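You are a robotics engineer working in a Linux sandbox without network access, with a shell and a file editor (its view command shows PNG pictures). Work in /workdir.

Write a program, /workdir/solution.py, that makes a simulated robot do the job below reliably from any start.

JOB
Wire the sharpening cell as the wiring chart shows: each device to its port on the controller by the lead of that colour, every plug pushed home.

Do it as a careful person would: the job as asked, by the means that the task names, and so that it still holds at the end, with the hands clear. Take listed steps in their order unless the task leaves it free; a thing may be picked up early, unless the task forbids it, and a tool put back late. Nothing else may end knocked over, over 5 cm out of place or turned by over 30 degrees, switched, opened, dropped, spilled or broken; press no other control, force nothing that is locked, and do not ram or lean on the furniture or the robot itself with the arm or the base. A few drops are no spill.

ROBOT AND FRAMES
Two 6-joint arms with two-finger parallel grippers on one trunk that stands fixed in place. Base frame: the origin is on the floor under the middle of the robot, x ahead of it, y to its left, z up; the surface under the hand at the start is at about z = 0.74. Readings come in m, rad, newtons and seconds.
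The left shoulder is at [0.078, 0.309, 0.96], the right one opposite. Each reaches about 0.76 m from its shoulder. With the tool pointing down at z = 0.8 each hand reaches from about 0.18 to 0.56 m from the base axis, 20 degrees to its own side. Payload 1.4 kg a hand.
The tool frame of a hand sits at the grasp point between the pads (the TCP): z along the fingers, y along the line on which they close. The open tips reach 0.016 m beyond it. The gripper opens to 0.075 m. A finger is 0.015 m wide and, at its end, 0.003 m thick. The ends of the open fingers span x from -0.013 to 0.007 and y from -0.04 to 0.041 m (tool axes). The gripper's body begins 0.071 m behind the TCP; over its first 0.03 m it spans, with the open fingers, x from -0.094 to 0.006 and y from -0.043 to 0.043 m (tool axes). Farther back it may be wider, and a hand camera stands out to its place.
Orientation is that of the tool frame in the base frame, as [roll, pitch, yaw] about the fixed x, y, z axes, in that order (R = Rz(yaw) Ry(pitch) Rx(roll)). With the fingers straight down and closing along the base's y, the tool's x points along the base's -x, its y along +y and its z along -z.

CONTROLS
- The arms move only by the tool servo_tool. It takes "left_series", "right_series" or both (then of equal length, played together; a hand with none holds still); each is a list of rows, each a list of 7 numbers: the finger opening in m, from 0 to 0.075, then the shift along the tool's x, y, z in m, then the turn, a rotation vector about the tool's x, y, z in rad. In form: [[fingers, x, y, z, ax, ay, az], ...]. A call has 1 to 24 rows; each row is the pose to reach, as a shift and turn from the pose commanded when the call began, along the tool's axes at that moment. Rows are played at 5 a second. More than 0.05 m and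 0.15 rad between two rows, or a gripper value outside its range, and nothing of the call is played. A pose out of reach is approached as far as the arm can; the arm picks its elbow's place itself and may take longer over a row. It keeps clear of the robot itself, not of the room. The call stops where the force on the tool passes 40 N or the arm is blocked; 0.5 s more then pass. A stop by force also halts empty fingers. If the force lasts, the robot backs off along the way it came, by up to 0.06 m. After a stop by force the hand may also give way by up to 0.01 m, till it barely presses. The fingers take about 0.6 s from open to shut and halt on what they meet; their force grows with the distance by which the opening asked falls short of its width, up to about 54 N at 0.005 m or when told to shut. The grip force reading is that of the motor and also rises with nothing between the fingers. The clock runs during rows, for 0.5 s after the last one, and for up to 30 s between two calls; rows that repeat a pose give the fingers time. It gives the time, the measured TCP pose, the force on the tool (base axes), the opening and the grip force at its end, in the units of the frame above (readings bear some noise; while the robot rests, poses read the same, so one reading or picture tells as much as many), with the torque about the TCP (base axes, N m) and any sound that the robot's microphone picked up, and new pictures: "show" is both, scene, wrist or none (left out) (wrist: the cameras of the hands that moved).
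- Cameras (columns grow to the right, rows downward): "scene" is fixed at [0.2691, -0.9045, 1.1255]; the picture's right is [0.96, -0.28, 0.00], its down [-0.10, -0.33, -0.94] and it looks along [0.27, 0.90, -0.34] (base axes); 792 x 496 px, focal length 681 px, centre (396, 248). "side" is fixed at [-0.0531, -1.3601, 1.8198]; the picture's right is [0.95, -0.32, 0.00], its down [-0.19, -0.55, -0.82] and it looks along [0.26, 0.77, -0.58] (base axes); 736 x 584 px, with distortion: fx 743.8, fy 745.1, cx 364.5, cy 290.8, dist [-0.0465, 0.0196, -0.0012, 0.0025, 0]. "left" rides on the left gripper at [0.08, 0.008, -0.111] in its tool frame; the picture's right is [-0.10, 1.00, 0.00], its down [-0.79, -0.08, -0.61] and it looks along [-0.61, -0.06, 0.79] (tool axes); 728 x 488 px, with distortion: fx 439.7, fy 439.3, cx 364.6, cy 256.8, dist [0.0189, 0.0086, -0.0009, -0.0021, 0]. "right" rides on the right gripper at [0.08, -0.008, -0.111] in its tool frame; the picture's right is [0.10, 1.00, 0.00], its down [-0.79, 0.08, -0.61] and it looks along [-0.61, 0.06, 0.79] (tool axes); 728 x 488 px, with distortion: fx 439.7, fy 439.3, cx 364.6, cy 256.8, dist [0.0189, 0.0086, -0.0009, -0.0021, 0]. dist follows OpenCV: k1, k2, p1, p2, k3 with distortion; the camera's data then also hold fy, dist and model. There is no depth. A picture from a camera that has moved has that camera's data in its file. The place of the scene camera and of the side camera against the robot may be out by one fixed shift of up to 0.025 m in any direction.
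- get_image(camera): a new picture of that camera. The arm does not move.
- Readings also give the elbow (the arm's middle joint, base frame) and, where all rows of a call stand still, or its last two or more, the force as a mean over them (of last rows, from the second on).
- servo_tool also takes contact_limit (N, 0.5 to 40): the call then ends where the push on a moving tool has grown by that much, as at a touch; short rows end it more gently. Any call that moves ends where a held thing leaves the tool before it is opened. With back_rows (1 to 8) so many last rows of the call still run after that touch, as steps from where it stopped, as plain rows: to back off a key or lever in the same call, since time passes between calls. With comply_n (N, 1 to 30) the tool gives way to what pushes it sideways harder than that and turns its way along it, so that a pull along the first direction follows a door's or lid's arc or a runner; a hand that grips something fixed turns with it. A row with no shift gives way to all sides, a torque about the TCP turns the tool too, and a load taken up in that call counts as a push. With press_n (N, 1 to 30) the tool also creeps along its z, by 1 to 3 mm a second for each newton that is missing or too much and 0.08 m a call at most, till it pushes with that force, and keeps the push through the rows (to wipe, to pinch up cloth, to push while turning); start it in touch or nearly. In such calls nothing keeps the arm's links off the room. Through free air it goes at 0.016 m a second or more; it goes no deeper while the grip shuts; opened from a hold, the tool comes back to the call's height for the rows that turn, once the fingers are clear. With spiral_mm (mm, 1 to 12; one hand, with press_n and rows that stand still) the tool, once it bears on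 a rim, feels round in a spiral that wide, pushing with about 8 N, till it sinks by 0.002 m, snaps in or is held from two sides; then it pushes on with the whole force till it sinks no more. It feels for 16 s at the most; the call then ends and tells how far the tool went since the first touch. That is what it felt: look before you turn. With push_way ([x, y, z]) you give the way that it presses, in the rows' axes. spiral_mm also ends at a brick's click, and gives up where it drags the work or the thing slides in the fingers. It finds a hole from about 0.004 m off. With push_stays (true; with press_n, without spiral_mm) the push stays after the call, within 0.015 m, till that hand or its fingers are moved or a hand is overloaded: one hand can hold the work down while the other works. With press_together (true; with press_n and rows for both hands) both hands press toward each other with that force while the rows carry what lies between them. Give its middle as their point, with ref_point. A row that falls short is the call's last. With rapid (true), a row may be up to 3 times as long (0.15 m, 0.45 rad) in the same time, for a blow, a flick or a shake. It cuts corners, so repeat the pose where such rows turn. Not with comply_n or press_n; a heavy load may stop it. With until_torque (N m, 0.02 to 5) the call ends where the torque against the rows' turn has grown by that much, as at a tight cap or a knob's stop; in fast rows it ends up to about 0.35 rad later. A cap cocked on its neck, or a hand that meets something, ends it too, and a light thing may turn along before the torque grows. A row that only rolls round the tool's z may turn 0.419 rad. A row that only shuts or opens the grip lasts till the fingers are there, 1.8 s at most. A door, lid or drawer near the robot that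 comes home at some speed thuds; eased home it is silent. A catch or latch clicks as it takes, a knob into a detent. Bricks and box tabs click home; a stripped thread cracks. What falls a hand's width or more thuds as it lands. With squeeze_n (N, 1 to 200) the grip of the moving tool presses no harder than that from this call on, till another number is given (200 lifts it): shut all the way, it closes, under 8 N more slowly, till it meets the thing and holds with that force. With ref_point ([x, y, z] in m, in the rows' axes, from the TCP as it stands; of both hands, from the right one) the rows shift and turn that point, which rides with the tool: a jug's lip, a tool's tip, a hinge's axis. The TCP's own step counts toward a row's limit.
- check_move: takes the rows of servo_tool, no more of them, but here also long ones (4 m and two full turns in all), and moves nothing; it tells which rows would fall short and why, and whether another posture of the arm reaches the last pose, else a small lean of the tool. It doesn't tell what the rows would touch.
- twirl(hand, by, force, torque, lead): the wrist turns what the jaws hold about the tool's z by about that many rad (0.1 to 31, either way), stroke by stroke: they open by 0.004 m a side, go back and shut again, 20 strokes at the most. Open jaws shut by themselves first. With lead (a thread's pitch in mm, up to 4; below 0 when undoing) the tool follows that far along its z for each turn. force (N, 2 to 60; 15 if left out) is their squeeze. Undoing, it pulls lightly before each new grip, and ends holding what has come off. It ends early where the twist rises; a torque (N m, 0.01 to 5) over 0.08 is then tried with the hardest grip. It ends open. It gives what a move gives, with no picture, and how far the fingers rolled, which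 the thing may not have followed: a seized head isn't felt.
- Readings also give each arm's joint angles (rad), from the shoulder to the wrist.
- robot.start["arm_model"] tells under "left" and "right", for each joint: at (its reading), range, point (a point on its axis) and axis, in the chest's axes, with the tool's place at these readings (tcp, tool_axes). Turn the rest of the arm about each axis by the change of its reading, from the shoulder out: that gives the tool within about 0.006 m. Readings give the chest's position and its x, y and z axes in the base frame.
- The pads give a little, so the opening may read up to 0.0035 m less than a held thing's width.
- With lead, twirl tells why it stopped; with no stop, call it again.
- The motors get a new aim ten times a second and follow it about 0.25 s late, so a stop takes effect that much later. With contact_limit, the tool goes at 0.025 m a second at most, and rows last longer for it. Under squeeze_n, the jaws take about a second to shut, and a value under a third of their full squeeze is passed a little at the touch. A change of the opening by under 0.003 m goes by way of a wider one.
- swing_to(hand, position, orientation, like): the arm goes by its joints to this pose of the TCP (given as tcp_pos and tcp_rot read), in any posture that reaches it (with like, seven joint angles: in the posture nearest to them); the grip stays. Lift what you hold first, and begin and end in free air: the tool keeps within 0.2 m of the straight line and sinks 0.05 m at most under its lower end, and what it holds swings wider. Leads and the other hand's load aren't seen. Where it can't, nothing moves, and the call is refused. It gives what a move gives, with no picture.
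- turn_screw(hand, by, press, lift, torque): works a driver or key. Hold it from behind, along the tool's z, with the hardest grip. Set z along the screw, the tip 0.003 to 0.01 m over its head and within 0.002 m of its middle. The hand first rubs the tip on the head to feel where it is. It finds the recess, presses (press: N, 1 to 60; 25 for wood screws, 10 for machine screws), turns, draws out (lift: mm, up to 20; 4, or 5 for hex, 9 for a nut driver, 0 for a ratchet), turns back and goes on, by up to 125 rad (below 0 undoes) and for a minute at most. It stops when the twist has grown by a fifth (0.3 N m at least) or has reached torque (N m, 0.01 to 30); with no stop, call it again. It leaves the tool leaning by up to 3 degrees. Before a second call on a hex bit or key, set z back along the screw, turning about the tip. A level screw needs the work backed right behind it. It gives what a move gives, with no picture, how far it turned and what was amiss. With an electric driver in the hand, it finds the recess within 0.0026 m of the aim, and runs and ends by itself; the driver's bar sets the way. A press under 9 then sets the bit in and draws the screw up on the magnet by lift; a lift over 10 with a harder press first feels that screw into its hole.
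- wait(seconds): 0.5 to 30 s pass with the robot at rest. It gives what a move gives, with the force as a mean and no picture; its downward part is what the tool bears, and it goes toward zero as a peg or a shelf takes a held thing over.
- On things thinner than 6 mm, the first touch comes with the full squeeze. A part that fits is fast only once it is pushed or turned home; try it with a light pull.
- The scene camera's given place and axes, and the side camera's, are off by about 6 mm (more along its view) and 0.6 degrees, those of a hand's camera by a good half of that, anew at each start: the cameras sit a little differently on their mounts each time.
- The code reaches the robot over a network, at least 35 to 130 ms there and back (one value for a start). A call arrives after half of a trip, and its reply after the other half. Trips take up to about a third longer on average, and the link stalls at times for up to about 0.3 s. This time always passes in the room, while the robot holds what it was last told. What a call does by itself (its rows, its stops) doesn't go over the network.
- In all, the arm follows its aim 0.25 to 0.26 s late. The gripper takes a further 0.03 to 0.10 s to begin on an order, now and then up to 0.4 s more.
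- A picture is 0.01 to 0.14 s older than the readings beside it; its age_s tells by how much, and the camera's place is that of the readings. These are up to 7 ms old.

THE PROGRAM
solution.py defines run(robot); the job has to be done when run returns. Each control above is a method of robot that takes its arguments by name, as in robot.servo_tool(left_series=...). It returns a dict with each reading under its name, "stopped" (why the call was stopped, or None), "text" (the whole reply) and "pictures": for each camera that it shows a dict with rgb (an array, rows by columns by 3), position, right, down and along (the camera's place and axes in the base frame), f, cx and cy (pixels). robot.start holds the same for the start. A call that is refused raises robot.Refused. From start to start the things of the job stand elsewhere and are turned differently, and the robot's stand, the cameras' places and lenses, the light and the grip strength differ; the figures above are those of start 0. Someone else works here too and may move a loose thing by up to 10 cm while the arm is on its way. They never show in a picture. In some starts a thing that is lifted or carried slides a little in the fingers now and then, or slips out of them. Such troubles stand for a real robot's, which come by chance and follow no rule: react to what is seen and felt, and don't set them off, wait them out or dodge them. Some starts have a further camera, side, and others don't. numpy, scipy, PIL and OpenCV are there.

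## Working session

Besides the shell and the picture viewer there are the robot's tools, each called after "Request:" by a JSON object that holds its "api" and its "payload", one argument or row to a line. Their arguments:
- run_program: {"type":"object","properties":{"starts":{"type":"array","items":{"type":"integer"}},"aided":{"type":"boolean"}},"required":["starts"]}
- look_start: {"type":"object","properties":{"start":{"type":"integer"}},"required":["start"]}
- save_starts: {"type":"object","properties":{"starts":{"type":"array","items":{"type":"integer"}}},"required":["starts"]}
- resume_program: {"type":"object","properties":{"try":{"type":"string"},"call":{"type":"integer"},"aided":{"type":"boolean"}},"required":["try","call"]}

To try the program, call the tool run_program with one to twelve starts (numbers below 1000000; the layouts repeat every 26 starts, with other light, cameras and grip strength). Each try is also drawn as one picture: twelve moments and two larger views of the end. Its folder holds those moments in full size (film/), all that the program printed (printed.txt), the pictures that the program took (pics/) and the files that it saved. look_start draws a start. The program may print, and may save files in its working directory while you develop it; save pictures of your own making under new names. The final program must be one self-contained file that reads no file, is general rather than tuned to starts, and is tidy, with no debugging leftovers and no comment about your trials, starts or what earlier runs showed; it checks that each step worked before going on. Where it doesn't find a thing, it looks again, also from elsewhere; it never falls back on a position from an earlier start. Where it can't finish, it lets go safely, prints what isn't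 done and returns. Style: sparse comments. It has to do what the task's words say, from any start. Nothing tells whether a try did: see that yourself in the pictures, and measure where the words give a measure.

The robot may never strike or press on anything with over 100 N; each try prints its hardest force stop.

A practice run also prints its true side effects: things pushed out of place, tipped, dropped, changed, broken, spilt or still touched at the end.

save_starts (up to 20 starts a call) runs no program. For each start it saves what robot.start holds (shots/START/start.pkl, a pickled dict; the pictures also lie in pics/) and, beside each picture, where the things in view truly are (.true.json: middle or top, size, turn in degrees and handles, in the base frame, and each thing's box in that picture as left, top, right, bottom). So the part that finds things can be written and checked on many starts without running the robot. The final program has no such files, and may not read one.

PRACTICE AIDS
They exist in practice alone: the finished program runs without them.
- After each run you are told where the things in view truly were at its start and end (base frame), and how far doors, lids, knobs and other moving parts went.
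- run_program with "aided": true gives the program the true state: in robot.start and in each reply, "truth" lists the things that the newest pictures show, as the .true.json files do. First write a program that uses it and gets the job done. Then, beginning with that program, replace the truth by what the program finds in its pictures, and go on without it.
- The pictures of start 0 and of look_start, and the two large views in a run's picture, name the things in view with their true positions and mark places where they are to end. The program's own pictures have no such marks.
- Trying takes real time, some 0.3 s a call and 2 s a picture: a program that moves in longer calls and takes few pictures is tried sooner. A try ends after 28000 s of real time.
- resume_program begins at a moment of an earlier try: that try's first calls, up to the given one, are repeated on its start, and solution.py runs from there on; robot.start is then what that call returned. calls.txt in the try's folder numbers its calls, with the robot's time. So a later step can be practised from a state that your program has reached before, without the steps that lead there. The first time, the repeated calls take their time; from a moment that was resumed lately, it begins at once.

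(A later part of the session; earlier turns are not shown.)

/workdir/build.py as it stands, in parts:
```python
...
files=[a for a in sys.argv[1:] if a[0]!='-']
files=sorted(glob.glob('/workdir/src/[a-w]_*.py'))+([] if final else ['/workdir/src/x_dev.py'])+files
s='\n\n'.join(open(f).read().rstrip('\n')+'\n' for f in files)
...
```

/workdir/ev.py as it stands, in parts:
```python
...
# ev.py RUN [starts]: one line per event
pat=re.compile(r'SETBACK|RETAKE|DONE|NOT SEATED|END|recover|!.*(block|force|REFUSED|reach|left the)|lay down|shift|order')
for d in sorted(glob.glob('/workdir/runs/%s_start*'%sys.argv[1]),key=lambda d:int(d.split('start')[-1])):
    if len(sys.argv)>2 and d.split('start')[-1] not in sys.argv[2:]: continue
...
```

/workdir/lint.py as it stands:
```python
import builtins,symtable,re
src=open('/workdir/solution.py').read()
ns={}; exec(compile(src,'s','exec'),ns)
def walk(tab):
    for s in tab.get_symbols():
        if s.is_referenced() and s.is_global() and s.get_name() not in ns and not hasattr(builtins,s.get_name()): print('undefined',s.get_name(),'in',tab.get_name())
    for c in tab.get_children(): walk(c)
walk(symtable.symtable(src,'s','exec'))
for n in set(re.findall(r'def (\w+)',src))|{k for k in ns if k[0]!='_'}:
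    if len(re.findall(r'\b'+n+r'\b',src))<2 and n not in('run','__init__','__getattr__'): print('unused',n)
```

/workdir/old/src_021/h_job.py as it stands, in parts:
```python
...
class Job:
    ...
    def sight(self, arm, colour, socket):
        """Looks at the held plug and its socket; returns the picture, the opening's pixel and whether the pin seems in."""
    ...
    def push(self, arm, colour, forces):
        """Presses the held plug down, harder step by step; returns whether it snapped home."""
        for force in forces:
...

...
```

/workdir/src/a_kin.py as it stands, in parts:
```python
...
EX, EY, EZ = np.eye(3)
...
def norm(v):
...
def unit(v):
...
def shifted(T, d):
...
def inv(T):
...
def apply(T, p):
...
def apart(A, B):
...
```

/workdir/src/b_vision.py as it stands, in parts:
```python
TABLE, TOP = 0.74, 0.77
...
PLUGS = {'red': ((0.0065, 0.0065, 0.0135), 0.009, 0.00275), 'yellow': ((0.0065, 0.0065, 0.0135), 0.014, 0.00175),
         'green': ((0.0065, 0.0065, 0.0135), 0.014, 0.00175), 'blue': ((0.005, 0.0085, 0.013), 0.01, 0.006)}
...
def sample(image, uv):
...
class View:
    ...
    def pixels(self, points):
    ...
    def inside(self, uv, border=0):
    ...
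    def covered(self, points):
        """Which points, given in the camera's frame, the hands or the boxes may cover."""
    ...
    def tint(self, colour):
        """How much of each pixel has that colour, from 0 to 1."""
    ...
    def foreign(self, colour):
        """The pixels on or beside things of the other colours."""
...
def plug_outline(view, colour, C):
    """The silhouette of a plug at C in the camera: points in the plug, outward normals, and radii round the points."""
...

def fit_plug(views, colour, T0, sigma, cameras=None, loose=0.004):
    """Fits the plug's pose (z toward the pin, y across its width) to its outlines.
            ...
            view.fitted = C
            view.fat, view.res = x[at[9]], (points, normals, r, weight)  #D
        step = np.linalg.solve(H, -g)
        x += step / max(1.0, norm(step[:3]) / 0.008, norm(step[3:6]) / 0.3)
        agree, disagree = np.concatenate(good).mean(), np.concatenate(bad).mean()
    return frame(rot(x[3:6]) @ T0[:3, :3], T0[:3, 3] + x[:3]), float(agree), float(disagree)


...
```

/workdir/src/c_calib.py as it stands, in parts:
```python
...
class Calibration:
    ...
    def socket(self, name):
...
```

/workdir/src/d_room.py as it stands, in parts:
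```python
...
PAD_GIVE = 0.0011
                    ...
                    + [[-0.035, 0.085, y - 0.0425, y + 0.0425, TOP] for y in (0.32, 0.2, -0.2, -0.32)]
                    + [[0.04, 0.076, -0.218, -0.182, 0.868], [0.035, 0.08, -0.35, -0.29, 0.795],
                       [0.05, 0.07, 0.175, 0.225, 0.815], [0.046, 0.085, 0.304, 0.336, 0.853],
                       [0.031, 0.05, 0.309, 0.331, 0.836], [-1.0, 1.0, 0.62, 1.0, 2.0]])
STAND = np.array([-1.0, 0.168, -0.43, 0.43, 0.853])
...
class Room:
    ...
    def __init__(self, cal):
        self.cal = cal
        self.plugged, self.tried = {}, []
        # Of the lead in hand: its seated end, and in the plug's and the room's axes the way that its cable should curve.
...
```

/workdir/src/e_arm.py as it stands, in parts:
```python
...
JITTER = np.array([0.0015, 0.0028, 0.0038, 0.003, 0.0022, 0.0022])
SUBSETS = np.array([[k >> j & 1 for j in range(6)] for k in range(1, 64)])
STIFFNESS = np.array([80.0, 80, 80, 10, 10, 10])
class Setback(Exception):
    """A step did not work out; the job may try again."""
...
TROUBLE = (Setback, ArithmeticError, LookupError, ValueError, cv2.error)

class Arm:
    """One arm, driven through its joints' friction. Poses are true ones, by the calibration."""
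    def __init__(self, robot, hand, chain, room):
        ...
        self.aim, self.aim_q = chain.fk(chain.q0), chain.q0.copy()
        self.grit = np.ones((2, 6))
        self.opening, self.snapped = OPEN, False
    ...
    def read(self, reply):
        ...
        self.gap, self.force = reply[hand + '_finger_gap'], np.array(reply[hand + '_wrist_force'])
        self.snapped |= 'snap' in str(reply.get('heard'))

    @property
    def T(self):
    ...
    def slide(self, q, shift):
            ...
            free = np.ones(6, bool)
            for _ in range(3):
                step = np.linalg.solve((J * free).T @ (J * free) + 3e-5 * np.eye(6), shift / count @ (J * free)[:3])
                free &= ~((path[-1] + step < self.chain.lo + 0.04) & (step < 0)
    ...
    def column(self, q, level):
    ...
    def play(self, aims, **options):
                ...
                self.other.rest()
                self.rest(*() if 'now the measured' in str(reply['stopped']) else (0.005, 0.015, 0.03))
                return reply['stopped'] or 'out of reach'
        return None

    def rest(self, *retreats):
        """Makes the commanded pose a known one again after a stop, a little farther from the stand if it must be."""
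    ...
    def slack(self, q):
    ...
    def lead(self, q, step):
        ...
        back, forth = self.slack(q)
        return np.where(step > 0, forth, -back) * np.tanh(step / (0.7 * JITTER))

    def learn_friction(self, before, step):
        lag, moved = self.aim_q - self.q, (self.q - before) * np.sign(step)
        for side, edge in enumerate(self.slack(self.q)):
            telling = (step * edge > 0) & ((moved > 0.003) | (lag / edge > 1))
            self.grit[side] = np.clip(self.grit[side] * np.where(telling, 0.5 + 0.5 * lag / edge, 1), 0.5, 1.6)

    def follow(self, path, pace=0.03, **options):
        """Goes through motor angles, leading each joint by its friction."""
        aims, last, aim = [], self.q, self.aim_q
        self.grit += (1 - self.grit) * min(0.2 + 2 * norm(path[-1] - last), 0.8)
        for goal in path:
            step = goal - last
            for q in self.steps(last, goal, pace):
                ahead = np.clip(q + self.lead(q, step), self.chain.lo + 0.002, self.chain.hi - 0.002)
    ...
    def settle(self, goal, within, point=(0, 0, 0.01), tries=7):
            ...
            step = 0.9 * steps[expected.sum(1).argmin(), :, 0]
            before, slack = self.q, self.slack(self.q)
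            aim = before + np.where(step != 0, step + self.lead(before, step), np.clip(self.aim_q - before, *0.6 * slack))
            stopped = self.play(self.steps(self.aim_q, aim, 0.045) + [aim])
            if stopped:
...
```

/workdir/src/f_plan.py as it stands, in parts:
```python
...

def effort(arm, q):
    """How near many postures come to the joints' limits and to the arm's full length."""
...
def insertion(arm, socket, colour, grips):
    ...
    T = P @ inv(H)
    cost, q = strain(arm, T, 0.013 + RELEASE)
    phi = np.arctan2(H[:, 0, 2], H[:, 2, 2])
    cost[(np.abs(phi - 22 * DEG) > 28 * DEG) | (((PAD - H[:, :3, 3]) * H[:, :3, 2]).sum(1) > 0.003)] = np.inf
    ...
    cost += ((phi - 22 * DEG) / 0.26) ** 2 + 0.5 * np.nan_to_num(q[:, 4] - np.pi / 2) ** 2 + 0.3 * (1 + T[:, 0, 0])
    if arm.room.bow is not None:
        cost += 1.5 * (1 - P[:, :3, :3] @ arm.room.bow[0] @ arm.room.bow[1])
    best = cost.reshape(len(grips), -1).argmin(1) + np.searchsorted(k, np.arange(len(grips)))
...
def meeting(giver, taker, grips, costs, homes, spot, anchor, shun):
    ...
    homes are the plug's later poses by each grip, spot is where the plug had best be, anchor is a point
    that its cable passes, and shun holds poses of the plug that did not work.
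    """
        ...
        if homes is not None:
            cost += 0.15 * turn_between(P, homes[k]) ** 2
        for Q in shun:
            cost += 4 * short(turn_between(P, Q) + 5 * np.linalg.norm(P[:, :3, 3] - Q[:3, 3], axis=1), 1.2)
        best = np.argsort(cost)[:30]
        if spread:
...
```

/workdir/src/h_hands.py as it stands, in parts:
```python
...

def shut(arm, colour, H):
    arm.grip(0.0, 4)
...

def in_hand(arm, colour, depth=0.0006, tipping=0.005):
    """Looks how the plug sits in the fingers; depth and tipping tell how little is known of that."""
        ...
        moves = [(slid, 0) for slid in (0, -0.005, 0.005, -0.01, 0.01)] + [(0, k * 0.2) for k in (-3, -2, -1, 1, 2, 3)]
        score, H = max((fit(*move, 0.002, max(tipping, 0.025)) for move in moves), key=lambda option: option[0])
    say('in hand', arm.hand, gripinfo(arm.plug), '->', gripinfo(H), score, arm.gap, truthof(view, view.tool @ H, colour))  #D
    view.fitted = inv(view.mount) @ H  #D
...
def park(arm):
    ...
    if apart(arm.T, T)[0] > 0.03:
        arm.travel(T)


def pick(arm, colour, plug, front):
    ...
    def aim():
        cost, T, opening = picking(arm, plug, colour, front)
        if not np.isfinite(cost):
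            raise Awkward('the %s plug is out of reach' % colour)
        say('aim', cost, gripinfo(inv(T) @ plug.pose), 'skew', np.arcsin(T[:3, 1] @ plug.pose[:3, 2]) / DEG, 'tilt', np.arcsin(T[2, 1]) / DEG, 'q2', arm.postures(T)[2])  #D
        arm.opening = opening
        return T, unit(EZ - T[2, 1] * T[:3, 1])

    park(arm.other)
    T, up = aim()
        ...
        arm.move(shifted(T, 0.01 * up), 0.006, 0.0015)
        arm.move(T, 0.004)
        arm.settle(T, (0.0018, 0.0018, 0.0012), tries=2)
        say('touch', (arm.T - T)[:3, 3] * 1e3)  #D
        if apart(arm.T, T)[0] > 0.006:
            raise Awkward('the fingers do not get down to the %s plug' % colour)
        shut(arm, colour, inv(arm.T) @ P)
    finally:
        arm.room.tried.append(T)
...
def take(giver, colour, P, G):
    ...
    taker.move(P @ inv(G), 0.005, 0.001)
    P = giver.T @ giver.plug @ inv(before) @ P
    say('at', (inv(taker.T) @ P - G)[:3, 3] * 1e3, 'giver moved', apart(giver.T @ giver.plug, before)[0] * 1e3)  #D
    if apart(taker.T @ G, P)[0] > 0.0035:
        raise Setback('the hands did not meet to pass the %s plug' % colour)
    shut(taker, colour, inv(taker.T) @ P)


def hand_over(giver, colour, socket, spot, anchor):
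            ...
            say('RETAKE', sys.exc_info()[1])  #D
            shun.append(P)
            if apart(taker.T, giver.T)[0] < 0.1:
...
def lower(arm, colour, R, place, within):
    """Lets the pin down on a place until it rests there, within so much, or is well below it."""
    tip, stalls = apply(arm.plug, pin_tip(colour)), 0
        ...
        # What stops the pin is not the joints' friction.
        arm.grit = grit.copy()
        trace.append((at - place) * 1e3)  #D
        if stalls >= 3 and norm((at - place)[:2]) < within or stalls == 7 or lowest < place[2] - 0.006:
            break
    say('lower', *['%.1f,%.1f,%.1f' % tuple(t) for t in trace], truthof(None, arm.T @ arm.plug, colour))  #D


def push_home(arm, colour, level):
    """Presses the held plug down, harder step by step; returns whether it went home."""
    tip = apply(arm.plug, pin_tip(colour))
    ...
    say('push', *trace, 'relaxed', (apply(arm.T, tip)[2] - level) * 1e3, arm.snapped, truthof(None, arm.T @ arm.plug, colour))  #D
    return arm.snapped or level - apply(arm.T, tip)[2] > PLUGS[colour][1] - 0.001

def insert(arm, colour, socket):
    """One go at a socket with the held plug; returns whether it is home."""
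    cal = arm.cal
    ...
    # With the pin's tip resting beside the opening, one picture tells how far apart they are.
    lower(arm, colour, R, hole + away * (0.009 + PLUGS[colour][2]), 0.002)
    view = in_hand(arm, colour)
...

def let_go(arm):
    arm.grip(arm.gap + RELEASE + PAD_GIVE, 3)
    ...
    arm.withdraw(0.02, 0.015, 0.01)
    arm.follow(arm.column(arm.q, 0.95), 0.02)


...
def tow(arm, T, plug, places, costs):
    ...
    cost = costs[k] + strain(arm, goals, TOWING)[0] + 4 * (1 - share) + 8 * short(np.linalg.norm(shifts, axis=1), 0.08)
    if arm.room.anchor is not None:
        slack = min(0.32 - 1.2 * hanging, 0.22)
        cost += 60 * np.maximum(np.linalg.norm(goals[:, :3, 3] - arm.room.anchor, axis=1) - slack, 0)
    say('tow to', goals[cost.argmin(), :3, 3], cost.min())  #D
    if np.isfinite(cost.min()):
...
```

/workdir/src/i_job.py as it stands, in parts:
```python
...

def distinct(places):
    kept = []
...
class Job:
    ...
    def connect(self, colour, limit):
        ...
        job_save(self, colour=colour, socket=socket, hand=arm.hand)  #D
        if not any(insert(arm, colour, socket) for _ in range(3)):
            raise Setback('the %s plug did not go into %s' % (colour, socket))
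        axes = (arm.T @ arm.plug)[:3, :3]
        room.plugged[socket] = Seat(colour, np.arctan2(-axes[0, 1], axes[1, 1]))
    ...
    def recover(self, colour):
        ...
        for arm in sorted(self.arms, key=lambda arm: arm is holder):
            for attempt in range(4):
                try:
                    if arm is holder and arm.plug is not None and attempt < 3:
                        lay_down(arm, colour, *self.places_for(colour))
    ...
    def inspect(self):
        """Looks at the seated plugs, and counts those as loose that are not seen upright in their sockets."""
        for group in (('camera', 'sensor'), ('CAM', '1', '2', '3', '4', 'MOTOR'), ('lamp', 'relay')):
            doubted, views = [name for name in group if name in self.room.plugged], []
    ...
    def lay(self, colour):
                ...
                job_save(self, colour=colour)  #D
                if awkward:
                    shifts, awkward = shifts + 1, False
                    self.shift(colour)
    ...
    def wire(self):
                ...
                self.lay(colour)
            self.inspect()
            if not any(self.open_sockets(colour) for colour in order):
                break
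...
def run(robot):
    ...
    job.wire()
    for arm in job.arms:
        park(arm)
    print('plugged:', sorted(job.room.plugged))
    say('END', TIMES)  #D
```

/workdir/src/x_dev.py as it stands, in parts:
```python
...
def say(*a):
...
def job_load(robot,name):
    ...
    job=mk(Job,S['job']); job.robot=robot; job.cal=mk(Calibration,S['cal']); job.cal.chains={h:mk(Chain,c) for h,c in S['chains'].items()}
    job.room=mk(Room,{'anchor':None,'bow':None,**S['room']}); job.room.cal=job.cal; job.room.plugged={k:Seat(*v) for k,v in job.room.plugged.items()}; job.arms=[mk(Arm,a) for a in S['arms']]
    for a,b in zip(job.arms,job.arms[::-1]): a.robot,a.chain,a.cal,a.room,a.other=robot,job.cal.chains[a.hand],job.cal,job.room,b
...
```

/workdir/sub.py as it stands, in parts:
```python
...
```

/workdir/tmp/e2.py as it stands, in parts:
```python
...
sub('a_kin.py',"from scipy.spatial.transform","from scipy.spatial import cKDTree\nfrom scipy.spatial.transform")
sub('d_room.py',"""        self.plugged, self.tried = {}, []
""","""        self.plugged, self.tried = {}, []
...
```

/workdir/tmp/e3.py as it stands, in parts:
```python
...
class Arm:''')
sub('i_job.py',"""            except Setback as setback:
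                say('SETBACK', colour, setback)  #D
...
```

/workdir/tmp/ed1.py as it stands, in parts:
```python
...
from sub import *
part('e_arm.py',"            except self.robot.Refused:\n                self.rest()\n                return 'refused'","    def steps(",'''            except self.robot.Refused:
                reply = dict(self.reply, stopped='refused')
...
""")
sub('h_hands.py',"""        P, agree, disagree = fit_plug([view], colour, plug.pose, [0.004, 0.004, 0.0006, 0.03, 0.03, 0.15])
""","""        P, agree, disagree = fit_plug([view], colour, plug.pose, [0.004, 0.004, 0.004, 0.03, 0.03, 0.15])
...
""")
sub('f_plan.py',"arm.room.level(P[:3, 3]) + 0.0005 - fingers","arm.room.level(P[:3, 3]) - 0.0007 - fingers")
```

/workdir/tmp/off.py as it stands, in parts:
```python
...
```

```bash
cd /workdir && cat > tmp/e1.py <<'EOF'
import sys; sys.path.insert(0,'/workdir')
from sub import *
# A
sub('b_vision.py',"""            view.fat, view.res = x[at[9]], (points, normals, r, weight)  #D
""","""            view.fat, view.res = x[at[9]], (points, normals, r, weight)  #D
        if len(views) == 1 and slack > 0.001:
            # Stray edges would draw the plug along the line of sight.
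            ray = unit(C[:3, 3]) @ cam[:3, :3]
            H[:3, :3] += 1e10 * np.outer(ray, ray)
""")
sub('b_vision.py',"""def fit_plug(views""",'''def lacking(view, colour, C):
    """The share of the rim of a plug at C in the camera at which a picture plainly shows something else."""
    points, normals, radii = plug_outline(view, colour, C)
    P = apply(C, points)
    uv = view.pixels(P) + normals * ((radii - 0.0015) * view.f[0] / P[:, 2])[:, None]
    plain = view.inside(uv) & ~view.covered(P) & (sample(view.val, uv) > 0.3) & (sample(view.foreign(colour), uv) < 0.5)
    return ((plain & (sample(view.tint(colour), uv) < 0.3)).sum() + 0.5) / (plain.sum() + 0.5)


def fit_plug(views''')
part('h_hands.py',"        score, H = max((fit(*move, 0.002","    say('in hand', arm.hand","""        moved = max((fit(*move, 0.002, max(tipping, 0.025)) for move in moves), key=lambda option: option[0])
        if moved[0] > 0.65 or lacking(view, colour, inv(view.mount) @ expected) > 0.1:
            score, H = moved
        else:
            # It is in its place, but its cable or the background blurs its outline.
            say('in hand: blurred', moved[0], gripinfo(moved[1]))  #D
            score, H = 0.5, H if apart(H, expected)[0] < 0.0025 else expected
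""")
# B
sub('h_hands.py',"""    shut(taker, colour, inv(taker.T) @ P)
""","""    for squeeze, excess in ((10, 0.002), (200, 0.0012 - PAD_GIVE)):
        taker.grip(0.0, 6, squeeze_n=squeeze)
        say('squeeze', squeeze, (taker.gap - width_in(colour, G)) * 1e3)  #D
        if taker.gap > width_in(colour, G) + excess:
            taker.grip(taker.gap + SPREAD, 3, squeeze_n=200)
            raise Setback('the fingers caught more than the %s plug' % colour)
    taker.plug = between_pads(inv(taker.T) @ giver.T @ giver.plug @ inv(before) @ P, colour, taker.gap)
""")
sub('h_hands.py',"""    P = giver.T @ giver.plug @ inv(before) @ P
    say('at', (inv(taker.T) @ P - G)[:3, 3] * 1e3, 'giver moved', apart(giver.T @ giver.plug, before)[0] * 1e3)  #D
    if apart(taker.T @ G, P)[0] > 0.0035:
""","""    H = inv(taker.T) @ giver.T @ giver.plug @ inv(before) @ P
    say('at', (H - G)[:3, 3] * 1e3, 'giver moved', apart(giver.T @ giver.plug, before)[0] * 1e3, 'load', taker.load * 1e3)  #D
    if apart(G, H)[0] > 0.0035:
""")
sub('h_hands.py',"between_pads(inv(taker.T) @ giver.T @ giver.plug @ inv(before) @ P, colour, taker.gap)","between_pads(H, colour, taker.gap)")
part('h_hands.py',"def shut(arm","def in_hand","")
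sub('h_hands.py',"""        arm.settle(T, (0.0018, 0.0018, 0.0012), tries=2)
        say('touch', (arm.T - T)[:3, 3] * 1e3)  #D
""","""        arm.settle(T, (0.0018, 0.0018, 0.0012), tries=2)
        arm.settle(T, 0.0035, tries=4)
        say('touch', (arm.T - T)[:3, 3] * 1e3, 'load', arm.load * 1e3)  #D
""")
sub('h_hands.py',"""        shut(arm, colour, inv(arm.T) @ P)
""","""        H = inv(arm.T) @ P
        arm.grip(0.0, 4)
        say('shut', arm.hand, gripinfo(H), arm.gap, arm.reply['stopped'])  #D
        arm.plug = between_pads(H, colour, arm.gap)
""")
sub('h_hands.py',"shun.append(P)","shun.append((P, G))")
sub('f_plan.py',"""        for Q in shun:
            cost += 4 * short(turn_between(P, Q) + 5 * np.linalg.norm(P[:, :3, 3] - Q[:3, 3], axis=1), 1.2)
""","""        for Q, G in shun:
            cost += (4 * short(turn_between(P, Q) + 5 * np.linalg.norm(P[:, :3, 3] - Q[:3, 3], axis=1), 1.2)
                     + 2.5 * (grips[k, 1, :3] @ G[1, :3] > 0.9))
""")
sub('f_plan.py',"and shun holds poses of the plug that did not work.","and shun holds poses and grips that did not work.")
# C
sub('f_plan.py',"""            cost += 0.15 * turn_between(P, homes[k]) ** 2
""","""            # The cable has to leave the fingers on the side away from the camera.
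            sideways = bend - (bend * P[:, :3, 2]).sum(1, keepdims=True) * P[:, :3, 2]
            cost += 0.15 * turn_between(P, homes[k]) ** 2 + 4 * np.maximum((sideways * across).sum(1) + 0.15, 0) ** 2
""")
# D
sub('h_hands.py',"""    arm.follow(arm.column(arm.q, 0.95), 0.02)
""","""    arm.follow(arm.column(arm.q, 0.92), 0.02)
    arm.opening = 0.05
    arm.follow(arm.column(arm.q, 0.96), 0.01)
""")
# E
sub('h_hands.py',"    return arm.snapped or level - apply(arm.T, tip)[2] > PLUGS[colour][1] - 0.001","    return arm.snapped")
sub('h_hands.py','returns whether it went home."""','returns whether it snapped home."""')
# F
sub('h_hands.py','''until it rests there, within so much, or is well below it."""''','''until it rests there, within so much, or is well below it; returns its offset."""''')
sub('h_hands.py',"""    arm.move(T, 0.004)
    arm.settle(T, (within, within, 0.002), tip, 4)
    lowest, grit = apply(arm.T, tip)[2], arm.grit.copy()
""","""    arm.move(T, 0.004)
    arm.settle(T, (within, within, 0.002), tip, 5)
    lowest, grit, load = apply(arm.T, tip)[2], arm.grit.copy(), arm.load
""")
sub('h_hands.py',"        arm.grit = grit.copy()\n","        arm.grit, arm.load = grit.copy(), load\n")
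sub('h_hands.py',"""for t in trace], truthof(None, arm.T @ arm.plug, colour))  #D
""","""for t in trace], 'load', load * 1e3, truthof(None, arm.T @ arm.plug, colour))  #D
    return at - place
""")
part('h_hands.py',"    lower(arm, colour, R, hole + away * (0.009","def let_go","""    offset = lower(arm, colour, R, hole + away * beside(colour), 0.002)
    if norm(offset[:2]) > 0.006 or offset[2] > 0.006:
        raise Setback('something holds the %s plug back' % colour)
    view = in_hand(arm, colour)
    level = np.clip(apply(arm.T @ arm.plug, pin_tip(colour))[2], TOP - 0.008, TOP + 0.008)
    hole = opening_of(socket, view, cal, level)
    dump('socket', view, colour, marks=[hole])  #D
    for nudge in (0, -0.0018, 0.0018):
        arm.withdraw(0, level + 0.006 - apply(arm.T @ arm.plug, pin_tip(colour))[2])
        arm.snapped = False
        offset = lower(arm, colour, R, hole + nudge * away, 0.0008)
        if norm(offset[:2]) < 0.005 and push_home(arm, colour, level) or arm.snapped:
            return
    raise Setback('the %s plug did not go into %s' % (colour, socket))


def plug_in(arm, colour, socket):
    for left in (2, 1, 0):
        try:
            return insert(arm, colour, socket)
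        except Setback:
            say('REINSERT', sys.exc_info()[1])  #D
            arm.withdraw(0, 0.025)
            if not left or arm.gap < 0.004:
                raise


""")
sub('h_hands.py','''with the held plug; returns whether it is home."""''','''with the held plug."""''')
sub('i_job.py',"""        if not any(insert(arm, colour, socket) for _ in range(3)):
            raise Setback('the %s plug did not go into %s' % (colour, socket))
""","""        plug_in(arm, colour, socket)
""")
sub('f_plan.py',"""def effort(arm""",'''def beside(colour):
    """How far beyond a socket's middle the pin is first set down."""
    return 0.009 + PLUGS[colour][2]


def effort(arm''')
sub('f_plan.py',"""    cost, q = strain(arm, T, 0.013 + RELEASE)
""","""    away = (P[:, :3, 3] - apply(T, arm.cal.mounts[arm.hand][:3, 3])) * [1, 1, 0]
    first = shifted(T, beside(colour) * away / np.linalg.norm(away, axis=1, keepdims=True) + PLUGS[colour][1] * EZ)
    width = 2 * PLUGS[colour][0][1]
    cost, q = strain(arm, T, width + RELEASE)
    cost = np.maximum(cost, strain(arm, first, width)[0])
""")
sub('f_plan.py',"""    if arm.room.bow is not None:
""","""    if arm.room.anchor is not None:
        cost += 2.5 * np.maximum(T[:, :3, 0] @ unit((arm.room.anchor - P[0, :3, 3]) * [1, 1, 0]), 0) ** 2
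    if arm.room.bow is not None:
""")
sub('d_room.py',"[0.04, 0.076, -0.218, -0.182, 0.868]","[0.038, 0.08, -0.219, -0.181, 0.871]")
sub('d_room.py',"[0.046, 0.085, 0.304, 0.336, 0.853]","[0.043, 0.088, 0.3, 0.34, 0.857]")
sub('d_room.py',"[0.031, 0.05, 0.309, 0.331, 0.836]","[0.029, 0.05, 0.307, 0.333, 0.839]")
# G
sub('e_arm.py',"SUBSETS =","MOST_LOAD = np.array([0.02, 0.025, 0.025, 0.06, 0.06, 0.03])\nSUBSETS =")
sub('e_arm.py',"self.grit = np.ones((2, 6))","self.grit, self.load = np.ones((2, 6)), np.zeros(6)")
sub('e_arm.py',"return np.where(step > 0, forth, -back) * np.tanh","return self.load + np.where(step > 0, forth, -back) * np.tanh")
part('e_arm.py',"    def learn_friction","    def follow",'''    def learn_friction(self, before, step):
        """Scales the friction to the lag that a step left; what is beyond that counts as an outer load."""
        lag, moved = self.aim_q - self.load - self.q, (self.q - before) * np.sign(step)
        for grit, edge in zip(self.grit, self.slack(self.q)):
            telling = (step * edge > 0) & ((moved > 0.003) | (lag / edge > 1))
            wanted = grit * np.where(telling, 0.5 + 0.5 * lag / edge, 1)
            kept = np.clip(wanted, 0.5, 1.6)
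            self.load = np.clip(self.load + (wanted - kept) * edge / grit, -MOST_LOAD, MOST_LOAD)
            grit[:] = kept

''')
sub('e_arm.py',"""        for goal in path:
            step = goal - last
""","""        self.load = self.load * max(1 - 8 * norm(path[-1] - last), 0)
        for goal in path:
            step = goal - last
""")
sub('e_arm.py',"""            before, slack = self.q, self.slack(self.q)
            aim = before + np.where(step != 0, step + self.lead(before, step), np.clip(self.aim_q - before, *0.6 * slack))
""","""            before, idle = self.q, np.clip(self.aim_q - self.q, *(self.load + 0.6 * self.slack(self.q)))
            aim = before + np.where(step != 0, step + self.lead(before, step), idle)
""")
sub('e_arm.py',"""                self.rest(*() if 'now the measured' in str(reply['stopped']) else (0.005, 0.015, 0.03))
""","""                self.rest(() if 'now the measured' in str(reply['stopped']) else (0.005, 0.015, 0.03))
""")
sub('e_arm.py',"def rest(self, *retreats):","def rest(self, retreats=()):")
sub('e_arm.py',"""        self.snapped |= 'snap' in str(reply.get('heard'))
""","""        self.snapped |= 'snap' in str(reply.get('heard'))
        self.room.popped |= 'pop' in str(reply.get('heard'))
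""")
sub('d_room.py',"self.plugged, self.tried = {}, []","self.plugged, self.tried, self.popped = {}, [], False")
sub('x_dev.py',"{'anchor':None,'bow':None,","{'anchor':None,'bow':None,'popped':False,")
sub('x_dev.py',"[mk(Arm,a) for a in S['arms']]","[mk(Arm,{'load':np.zeros(6),**a}) for a in S['arms']]")
# H
sub('i_job.py',"""        arm.travel(T)
        view = arm.look()
        self.cal.learn_tips""","""        if not attempt(arm.travel, T):
            return 0
        view = arm.look()
        self.cal.learn_tips""")
sub('i_job.py',"""        if not np.isfinite(cost):
            return None
        park(arm.other)
        arm.opening = 0.0
        arm.travel(T)
        return arm.look()
""","""        if not np.isfinite(cost):
            return None
        attempt(park, arm.other)
        arm.opening = 0.0
        return arm.look() if attempt(arm.travel, T) else None
""")
sub('i_job.py',"def distinct(places):",'''def attempt(step, *arguments):
    """Carries out a step; returns whether it worked."""
    try:
        step(*arguments)
    except TROUBLE:
        say('ATTEMPT failed', sys.exc_info()[1], '' if isinstance(sys.exc_info()[1], Setback) else 'CRASH ' + traceback.format_exc()[-900:].replace('\\n', '|'))  #D
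        return False
    return True


def distinct(places):''')
sub('i_job.py',"for attempt in range(4):","for go in range(4):")
sub('i_job.py',"and attempt < 3:","and go < 3:")
sub('i_job.py',"""        for group in (('camera'""","""        self.room.popped = False
        for group in (('camera'""")
sub('i_job.py',"""                if awkward:
                    shifts""","""                if self.room.popped:
                    self.inspect()
                if awkward:
                    shifts""")
sub('i_job.py',"""            self.inspect()
            if not any""","""            attempt(self.inspect)
            if not any""")
sub('i_job.py',"""    for arm in job.arms:
        park(arm)
    print(""","""    for arm in job.arms:
        attempt(park, arm)
    print(""")
EOF
cp -r src old/src_033 && python3 tmp/e1.py && sed -i 's/SETBACK|RETAKE|/SETBACK|RETAKE|REINSERT|ATTEMPT|/' ev.py && python3 build.py && python3 lint.py | grep -v "in top"; cat tmp/p3.py; cat src/c_calib.py | head -70
```

```text
unused job_load
unused NUM
unused LOG
from off import *
cal,room,arms=world(0)
for n,(place,plugs) in LAY.items():
    cal.place=np.array([.40,-.08]) if place is None else place; o=[]
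    for colour,(port,dev_) in WIRING.items():
        R,rc=rear_grips(colour); opts=[]; t0=time.process_time()
        fits={(a,s):(insertion(a,s,colour,R)[0]+rc).min() for a in arms.values() for s in (port,dev_)}
        for c,p,yaw in plugs:
            if c!=colour: continue
            P=lying(c,p,(yaw-90)*DEG)
            for a in arms.values():
                for front in (True,False):
                    cost,T,op=picking(a,Plug(P,[]),c,front)
                    if not np.isfinite(cost): continue
                    H=inv(T)@P
                    for s in (port,dev_):
                        opts.append((cost+fits[a.other if front else a,s]+6*abs(p[1]-cal.socket(s)[1])+6*(s!=port),a.hand[0]+"FR"[not front]+" pick %.1f q%.2f "%(cost,a.postures(T)[2])+"DP"[s==port]))
        c,t=cheapest(opts+[(99,'')]); o.append('%s %4.1f %s'%(colour[0],c,t))
    print('%2d'%n,' | '.join(o),'%.1fs'%(time.process_time()-t0))
# The row of boxes, in its own frame: the origin lies amid the controller's ports, y runs along the sockets.
SOCKETS = {'camera': 0.32, 'sensor': 0.2, 'CAM': 0.105, '1': 0.063, '2': 0.021, '3': -0.021, '4': -0.063,
           'MOTOR': -0.105, 'lamp': -0.2, 'relay': -0.32}
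SOCKET_SIZE = {name: (0.0125, 0.005) if name in ('camera', 'CAM') else (0.0052, 0.0052) if name in ('MOTOR', 'relay')
               else (0.0035, 0.0035) for name in SOCKETS}
MARKS = np.array([[0, y, TOP] for y in SOCKETS.values()] + [[0.031, 0.008 * k - 0.06, TOP] for k in range(16)])
MARK_SIZE = np.array(list(SOCKET_SIZE.values()) + [(0.02, 0.0025)] * 16)


def mark_kinds(marks):
    """For each mark of the model, which of the seen marks have its shape."""
    length, width, full = marks[:, 4], marks[:, 5], marks[:, 6]
    L, W = MARK_SIZE[:, :1], MARK_SIZE[:, 1:]
    return ((length > 0.75 * L) & (length < 1.15 * L + 0.0022) & (width > 0.55 * W) & (width < 1.15 * W + 0.0016)
            & (full > 0.8))


def match_marks(marks, places, gate):
    if not len(marks):
        return np.zeros((0, 2), int)
    d = np.linalg.norm(places[:, None, :2] - marks[None, :, 2:4], axis=2) + ~mark_kinds(marks)
    nearest = d.argmin(1)
    pairs = [(i, j) for i, j in enumerate(nearest) if d[i, j] < gate and d[:, j].argmin() == i]
    return np.array(pairs, int).reshape(-1, 2)


def search_marks(marks, places=None, spread=None):
    """Matches the seen marks to the model by trying pairs of sockets, near the expected places if there are any."""
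    best, best_score = np.zeros((0, 2), int), 0.0
    if len(marks) < 2:
        return best
    model, seen = MARKS[:, 0] + 1j * MARKS[:, 1], marks[:, 2] + 1j * marks[:, 3]
    fits = mark_kinds(marks)
    options = np.argwhere(fits[:len(SOCKETS)])
    if places is not None:
        options = [(i, j) for i, j in options if norm(places[i, :2] - marks[j, 2:4]) < spread]
    for i, j in options:
        for k, m in options:
            if not i < k <= i + 4 or j == m:
                continue
            factor = (seen[m] - seen[j]) / (model[k] - model[i])
            if abs(abs(factor) - 1) > 0.12 or abs(np.angle(factor)) > 0.7:
                continue
            guess = seen[j] + factor * (model - model[i])
            pairs = match_marks(marks, np.c_[guess.real, guess.imag], 0.003)
            score = np.sum(np.where(pairs[:, 0] < len(SOCKETS), 1.0, 0.3)
                           * (1 - np.abs(guess[pairs[:, 0]] - seen[pairs[:, 1]]) / 0.006))
            if score > best_score:
                best, best_score = pairs, score
    return best


class Calibration:
    """Finds the row's place and each arm's errors from the sockets and vents that the hand cameras see.

    Per arm: five terms for each joint (offset, give under weight, play by motion, play by weight, scale),
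    then the turn and shift of the camera's mount, and the shift and tilt of the arm's foot.
    """
    MEAN = np.r_[np.zeros(6), 0, 0.001, 0.002, 0.005, 0.002, 0, 0, -0.001, -0.001, -0.001, -0.001, -0.001,
                 0, 0, 0, 0.002, 0.003, 0, np.zeros(17)]
    SPREAD = np.r_[0.015, 0.02, 0.02, 0.035, 0.03, 0.035, 1e-5, 0.001, 0.002, 0.006, 0.006, 1e-5, [0.0006] * 6,
                   1e-5, 1e-5, 1e-5, 0.002, 0.002, 1e-5, [0.005] * 6, [0.006] * 3, [0.003] * 3,
                   0.008, 0.004, 0.003, 0.003, 0.002]

    def __init__(self, chains, mounts):
        self.chains, self.mounts = chains, mounts
        self.x = {hand: self.MEAN.copy() for hand in chains}
        self.place = None
        self.sights, self.tips, self.brightest = [], {}, {}
```

```bash
cd /workdir && cat > tmp/e2.py <<'EOF'
import sys; sys.path.insert(0,'/workdir')
from sub import *
part('h_hands.py',"def plug_in","def let_go",'''def seat_plug(arm, colour, socket, spot, anchor):
    """Passes a held plug between the hands until one has it right, and puts it in; returns that arm."""
    for _ in range(3):
        for _ in range(3):
            if insertion(arm, socket, colour, arm.plug[None])[0][0] < 12:
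                break
            hand_over(arm, colour, socket, spot, anchor)
            arm = arm.other
        if attempt(insert, arm, colour, socket):
            return arm
        arm.withdraw(0, 0.03)
        in_hand(arm, colour)
    raise Setback('the %s plug does not go into %s' % (colour, socket))


''')
part('i_job.py',"""        for _ in range(3):
            if insertion(arm, socket""","        axes = (arm.T","""        job_save(self, colour=colour, socket=socket, hand=arm.hand, spot=spot, anchor=anchor)  #D
        arm = seat_plug(arm, colour, socket, spot, anchor)
""")
s=open('/workdir/src/i_job.py').read(); i=s.index('def attempt'); j=s.index('def distinct'); f=s[i:j]
open('/workdir/src/i_job.py','w').write(s[:i]+s[j:])
sub('e_arm.py',"class Arm:",f+"class Arm:")
EOF
python3 tmp/e2.py && python3 build.py && python3 lint.py | grep -v "in top"; cd tmp && PYTHONPATH=.. timeout 560 python3 p3.py | cut -c1-150
```

```text
unused LOG
unused job_load
unused NUMTraceback (most recent call last):
  File "/workdir/tmp/p3.py", line 1, in <module>
    from off import *
  File "/workdir/tmp/off.py", line 2, in <module>
    from dev import *
  File "/workdir/dev.py", line 2, in <module>
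    from mont import *
  File "/workdir/mont.py", line 1, in <module>
    import pickle,sys,numpy as np,cv2
ModuleNotFoundError: No module named 'cv2'
```

```bash
cd /workdir && timeout 560 python3 tmp/p3.py | cut -c1-150
```

```text
 0 g  0.9 rF pick 0.8 q1.80 P | y  1.4 rF pick 0.8 q1.61 P | b  2.4 lF pick 1.4 q1.38 P | r  2.2 rF pick 1.1 q1.51 P 0.4s
 1 g  2.2 rF pick 1.1 q1.14 P | y  1.3 rF pick 0.9 q1.15 P | b  5.2 lF pick 4.6 q1.05 P | r  3.2 rF pick 0.8 q1.42 P 0.4s
 2 g  4.1 lF pick 3.9 q0.91 P | y  2.1 lF pick 1.5 q1.01 P | b  5.1 lR pick 4.8 q0.94 P | r  1.9 rF pick 1.2 q1.15 P 0.5s
 3 g  3.4 rF pick 3.0 q1.02 P | y  2.9 lF pick 2.4 q1.07 P | b  5.5 lF pick 2.7 q1.09 P | r  3.0 rF pick 1.5 q1.46 P 0.5s
 4 g  1.3 rF pick 0.8 q1.68 P | y  1.3 rF pick 0.8 q1.39 P | b  1.9 lF pick 1.3 q1.22 P | r  1.7 rF pick 0.8 q1.96 P 0.4s
 5 g  1.0 rF pick 0.8 q1.29 P | y  1.3 lF pick 0.8 q1.31 P | b  3.1 lF pick 1.8 q1.78 P | r  1.3 rF pick 1.1 q1.17 P 0.5s
 6 g  1.8 rF pick 1.4 q1.04 P | y  2.0 lF pick 0.9 q1.16 P | b  3.2 lF pick 2.2 q1.05 P | r  1.9 rF pick 1.3 q1.21 P 0.5s
 7 g  1.9 rF pick 0.8 q1.62 P | y  1.1 rF pick 0.8 q1.34 P | b  3.0 lF pick 1.1 q1.66 P | r  1.6 rF pick 0.8 q1.26 P 0.5s
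 8 g  1.0 rF pick 0.8 q1.45 P | y  3.0 lF pick 1.4 q1.55 P | b  3.1 lF pick 1.9 q1.16 P | r  4.3 rF pick 1.1 q1.37 P 0.4s
 9 g  2.1 rF pick 2.0 q1.06 P | y  1.3 lF pick 0.8 q1.23 P | b  3.3 lF pick 2.3 q1.07 P | r  3.0 rF pick 1.2 q1.17 P 0.5s
10 g  1.2 lF pick 1.0 q1.21 P | y  1.7 lF pick 1.1 q1.15 P | b  3.4 lF pick 2.1 q1.54 P | r  2.7 rF pick 1.2 q1.10 P 0.5s
11 g  1.2 lF pick 0.8 q1.64 P | y  1.2 rF pick 0.8 q1.31 P | b  3.0 lF pick 1.1 q1.68 P | r  1.8 rF pick 1.0 q1.22 P 0.5s
12 g  1.4 rF pick 0.8 q1.70 P | y  2.1 rF pick 1.0 q1.21 P | b  3.2 lF pick 2.6 q1.03 P | r  5.1 rR pick 4.1 q1.16 P 0.4s
13 g  1.1 lF pick 1.0 q1.12 P | y  1.7 lF pick 1.0 q1.11 P | b  5.3 lR pick 4.2 q1.03 P | r  2.2 rF pick 1.2 q1.49 P 0.5s
14 g  1.2 rF pick 0.8 q1.37 P | y  2.0 rF pick 0.8 q1.22 P | b  3.4 lF pick 1.8 q1.19 P | r  8.0 rR pick 6.6 q0.82 P 0.4s
15 g  1.2 rF pick 0.8 q1.44 P | y  1.3 rF pick 0.9 q1.13 P | b  1.8 lF pick 1.7 q1.19 P | r  2.1 rF pick 1.2 q1.10 P 0.4s
16 g  1.2 lF pick 0.8 q1.21 P | y  2.3 lF pick 1.2 q1.42 P | b  3.8 lF pick 1.1 q1.42 P | r  2.2 rF pick 1.1 q1.20 P 0.5s
17 g  1.4 rF pick 1.1 q1.17 P | y  1.6 rF pick 1.2 q1.10 P | b  3.7 lF pick 2.2 q1.10 P | r  2.8 rF pick 1.0 q1.22 P 0.4s
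18 g  1.8 rF pick 0.8 q1.33 P | y  3.1 lF pick 2.7 q1.02 P | b  3.3 lF pick 1.1 q1.50 P | r  3.5 rF pick 1.1 q1.27 P 0.4s
19 g  1.2 lF pick 0.8 q1.36 P | y  1.8 lF pick 0.8 q1.40 P | b  3.0 lF pick 2.3 q1.06 P | r  3.1 rF pick 1.1 q1.48 P 0.5s
20 g  3.1 rF pick 3.0 q0.91 P | y  2.2 lF pick 1.5 q1.02 P | b  4.1 lF pick 1.4 q1.18 P | r  2.9 rF pick 0.9 q1.65 P 0.5s
21 g  1.4 lF pick 1.0 q1.24 P | y  2.3 lF pick 1.4 q1.18 P | b  5.0 lF pick 2.7 q1.05 P | r  1.1 rF pick 0.9 q1.14 P 0.5s
22 g  1.1 lF pick 0.8 q1.19 P | y  1.6 lF pick 0.8 q1.55 P | b  5.6 lF pick 2.6 q1.10 P | r  2.8 rF pick 1.1 q1.51 P 0.5s
23 g  1.3 rF pick 1.0 q1.22 P | y  1.2 lF pick 0.8 q1.27 P | b  2.6 lF pick 1.8 q1.23 P | r  2.6 rF pick 0.8 q1.74 P 0.5s
24 g  3.6 rF pick 3.2 q0.97 P | y  2.1 lF pick 1.7 q0.97 P | b  3.5 lF pick 1.7 q1.12 P | r  2.4 rF pick 0.9 q1.14 P 0.5s
25 g  1.4 lF pick 1.0 q1.18 P | y  1.4 lF pick 1.0 q1.20 P | b  4.0 lF pick 2.5 q0.98 P | r  2.7 rF pick 2.4 q1.04 P 0.5s
```

```bash
cd /workdir && cat > tmp/p4.py <<'EOF'
from off import *
cal,room,arms=world(0)
for x in (.29,.32,.36,.40,.44):
  for y in (-.15,-.05,.055):
    cal.place=np.array([x,y]); o=[]
    for colour,(port,dev_) in WIRING.items():
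        R,rc=rear_grips(colour)
        t=[]
        for s,other in ((port,None),(dev_,port)):
            room.anchor=None if other is None else cal.socket(other)+.06*EZ
            t.append('%s %s'%(s[:3],'/'.join('%4.1f'%(insertion(a,s,colour,R)[0]+rc).min() for a in arms.values())))
        o.append(' '.join(t))
    print(x,'%5.2f'%y,' | '.join(o))
EOF
python3 tmp/p4.py
```

```text
0.29 -0.15 2  0.1/ 0.2 lam  inf/ 1.6 | 3  0.2/ 0.2 sen  0.2/ 0.6 | CAM  0.3/ 0.3 cam  3.7/ 5.7 | MOT  1.9/ 0.2 rel  inf/ 0.1
0.29 -0.05 2  0.1/ 0.1 lam  3.4/ 2.3 | 3  0.1/ 0.2 sen  0.2/ 1.5 | CAM  0.3/ 0.3 cam  3.8/ 7.2 | MOT  0.2/ 0.2 rel  inf/ 0.2
0.29  0.06 2  0.2/ 0.1 lam  3.4/ 2.4 | 3  0.1/ 0.1 sen  0.2/ 3.2 | CAM  0.4/ 0.4 cam  4.3/ inf | MOT  0.1/ 0.2 rel  3.5/ 0.2
0.32 -0.15 2  0.1/ 0.1 lam  inf/ 1.4 | 3  0.4/ 0.1 sen  0.1/ 0.1 | CAM  0.3/ 0.4 cam  3.7/ 5.8 | MOT  2.4/ 0.1 rel  inf/ 0.1
0.32 -0.05 2  0.1/ 0.1 lam  3.1/ 1.5 | 3  0.1/ 0.1 sen  0.1/ 1.0 | CAM  0.4/ 0.3 cam  3.8/ inf | MOT  0.2/ 0.1 rel  inf/ 0.1
0.32  0.06 2  0.1/ 0.1 lam  2.3/ 1.4 | 3  0.1/ 0.1 sen  0.1/ 3.4 | CAM  0.4/ 0.6 cam  4.3/ inf | MOT  0.1/ 0.1 rel  4.2/ 0.1
0.36 -0.15 2  0.2/ 0.0 lam  inf/ 1.2 | 3  0.7/ 0.0 sen  0.1/ 0.1 | CAM  0.1/ 0.1 cam  3.7/ 5.8 | MOT  7.7/ 0.0 rel  inf/ 0.1
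0.36 -0.05 2  0.1/ 0.1 lam  5.0/ 1.2 | 3  0.1/ 0.1 sen  0.0/ 0.8 | CAM  0.1/ 0.1 cam  3.8/ inf | MOT  0.5/ 0.0 rel  inf/ 0.0
0.36  0.06 2  0.1/ 0.1 lam  1.1/ 1.1 | 3  0.1/ 0.1 sen  0.0/ 8.5 | CAM  0.0/ 1.0 cam  4.2/ inf | MOT  0.1/ 0.1 rel  inf/ 0.0
0.4 -0.15 2  0.5/ 0.0 lam  inf/ 0.4 | 3  1.2/ 0.0 sen  0.1/ 0.1 | CAM  0.1/ 0.1 cam  1.5/ 6.7 | MOT  inf/ 0.0 rel  inf/ 0.0
0.4 -0.05 2  0.1/ 0.1 lam  inf/ 0.4 | 3  0.1/ 0.1 sen  0.0/ 1.3 | CAM  0.1/ 0.1 cam  1.4/ inf | MOT  0.9/ 0.0 rel  inf/ 0.0
0.4  0.06 2  0.1/ 0.1 lam  1.2/ 0.4 | 3  0.1/ 0.1 sen  0.0/ inf | CAM  0.0/ 1.9 cam  1.4/ inf | MOT  0.1/ 0.1 rel  inf/ 0.0
0.44 -0.15 2  1.0/ 0.0 lam  inf/ 0.4 | 3  2.0/ 0.0 sen  0.1/ 0.2 | CAM  0.2/ 0.1 cam  1.4/13.2 | MOT  inf/ 0.0 rel  inf/ 0.0
0.44 -0.05 2  0.1/ 0.1 lam  inf/ 0.4 | 3  0.3/ 0.0 sen  0.0/ 2.1 | CAM  0.1/ 0.4 cam  1.4/ inf | MOT  1.6/ 0.0 rel  inf/ 0.0
0.44  0.06 2  0.0/ 0.3 lam  2.0/ 0.4 | 3  0.1/ 0.1 sen  0.0/ inf | CAM  0.0/ 3.8 cam  1.4/ inf | MOT  0.1/ 0.1 rel  inf/ 0.0
```

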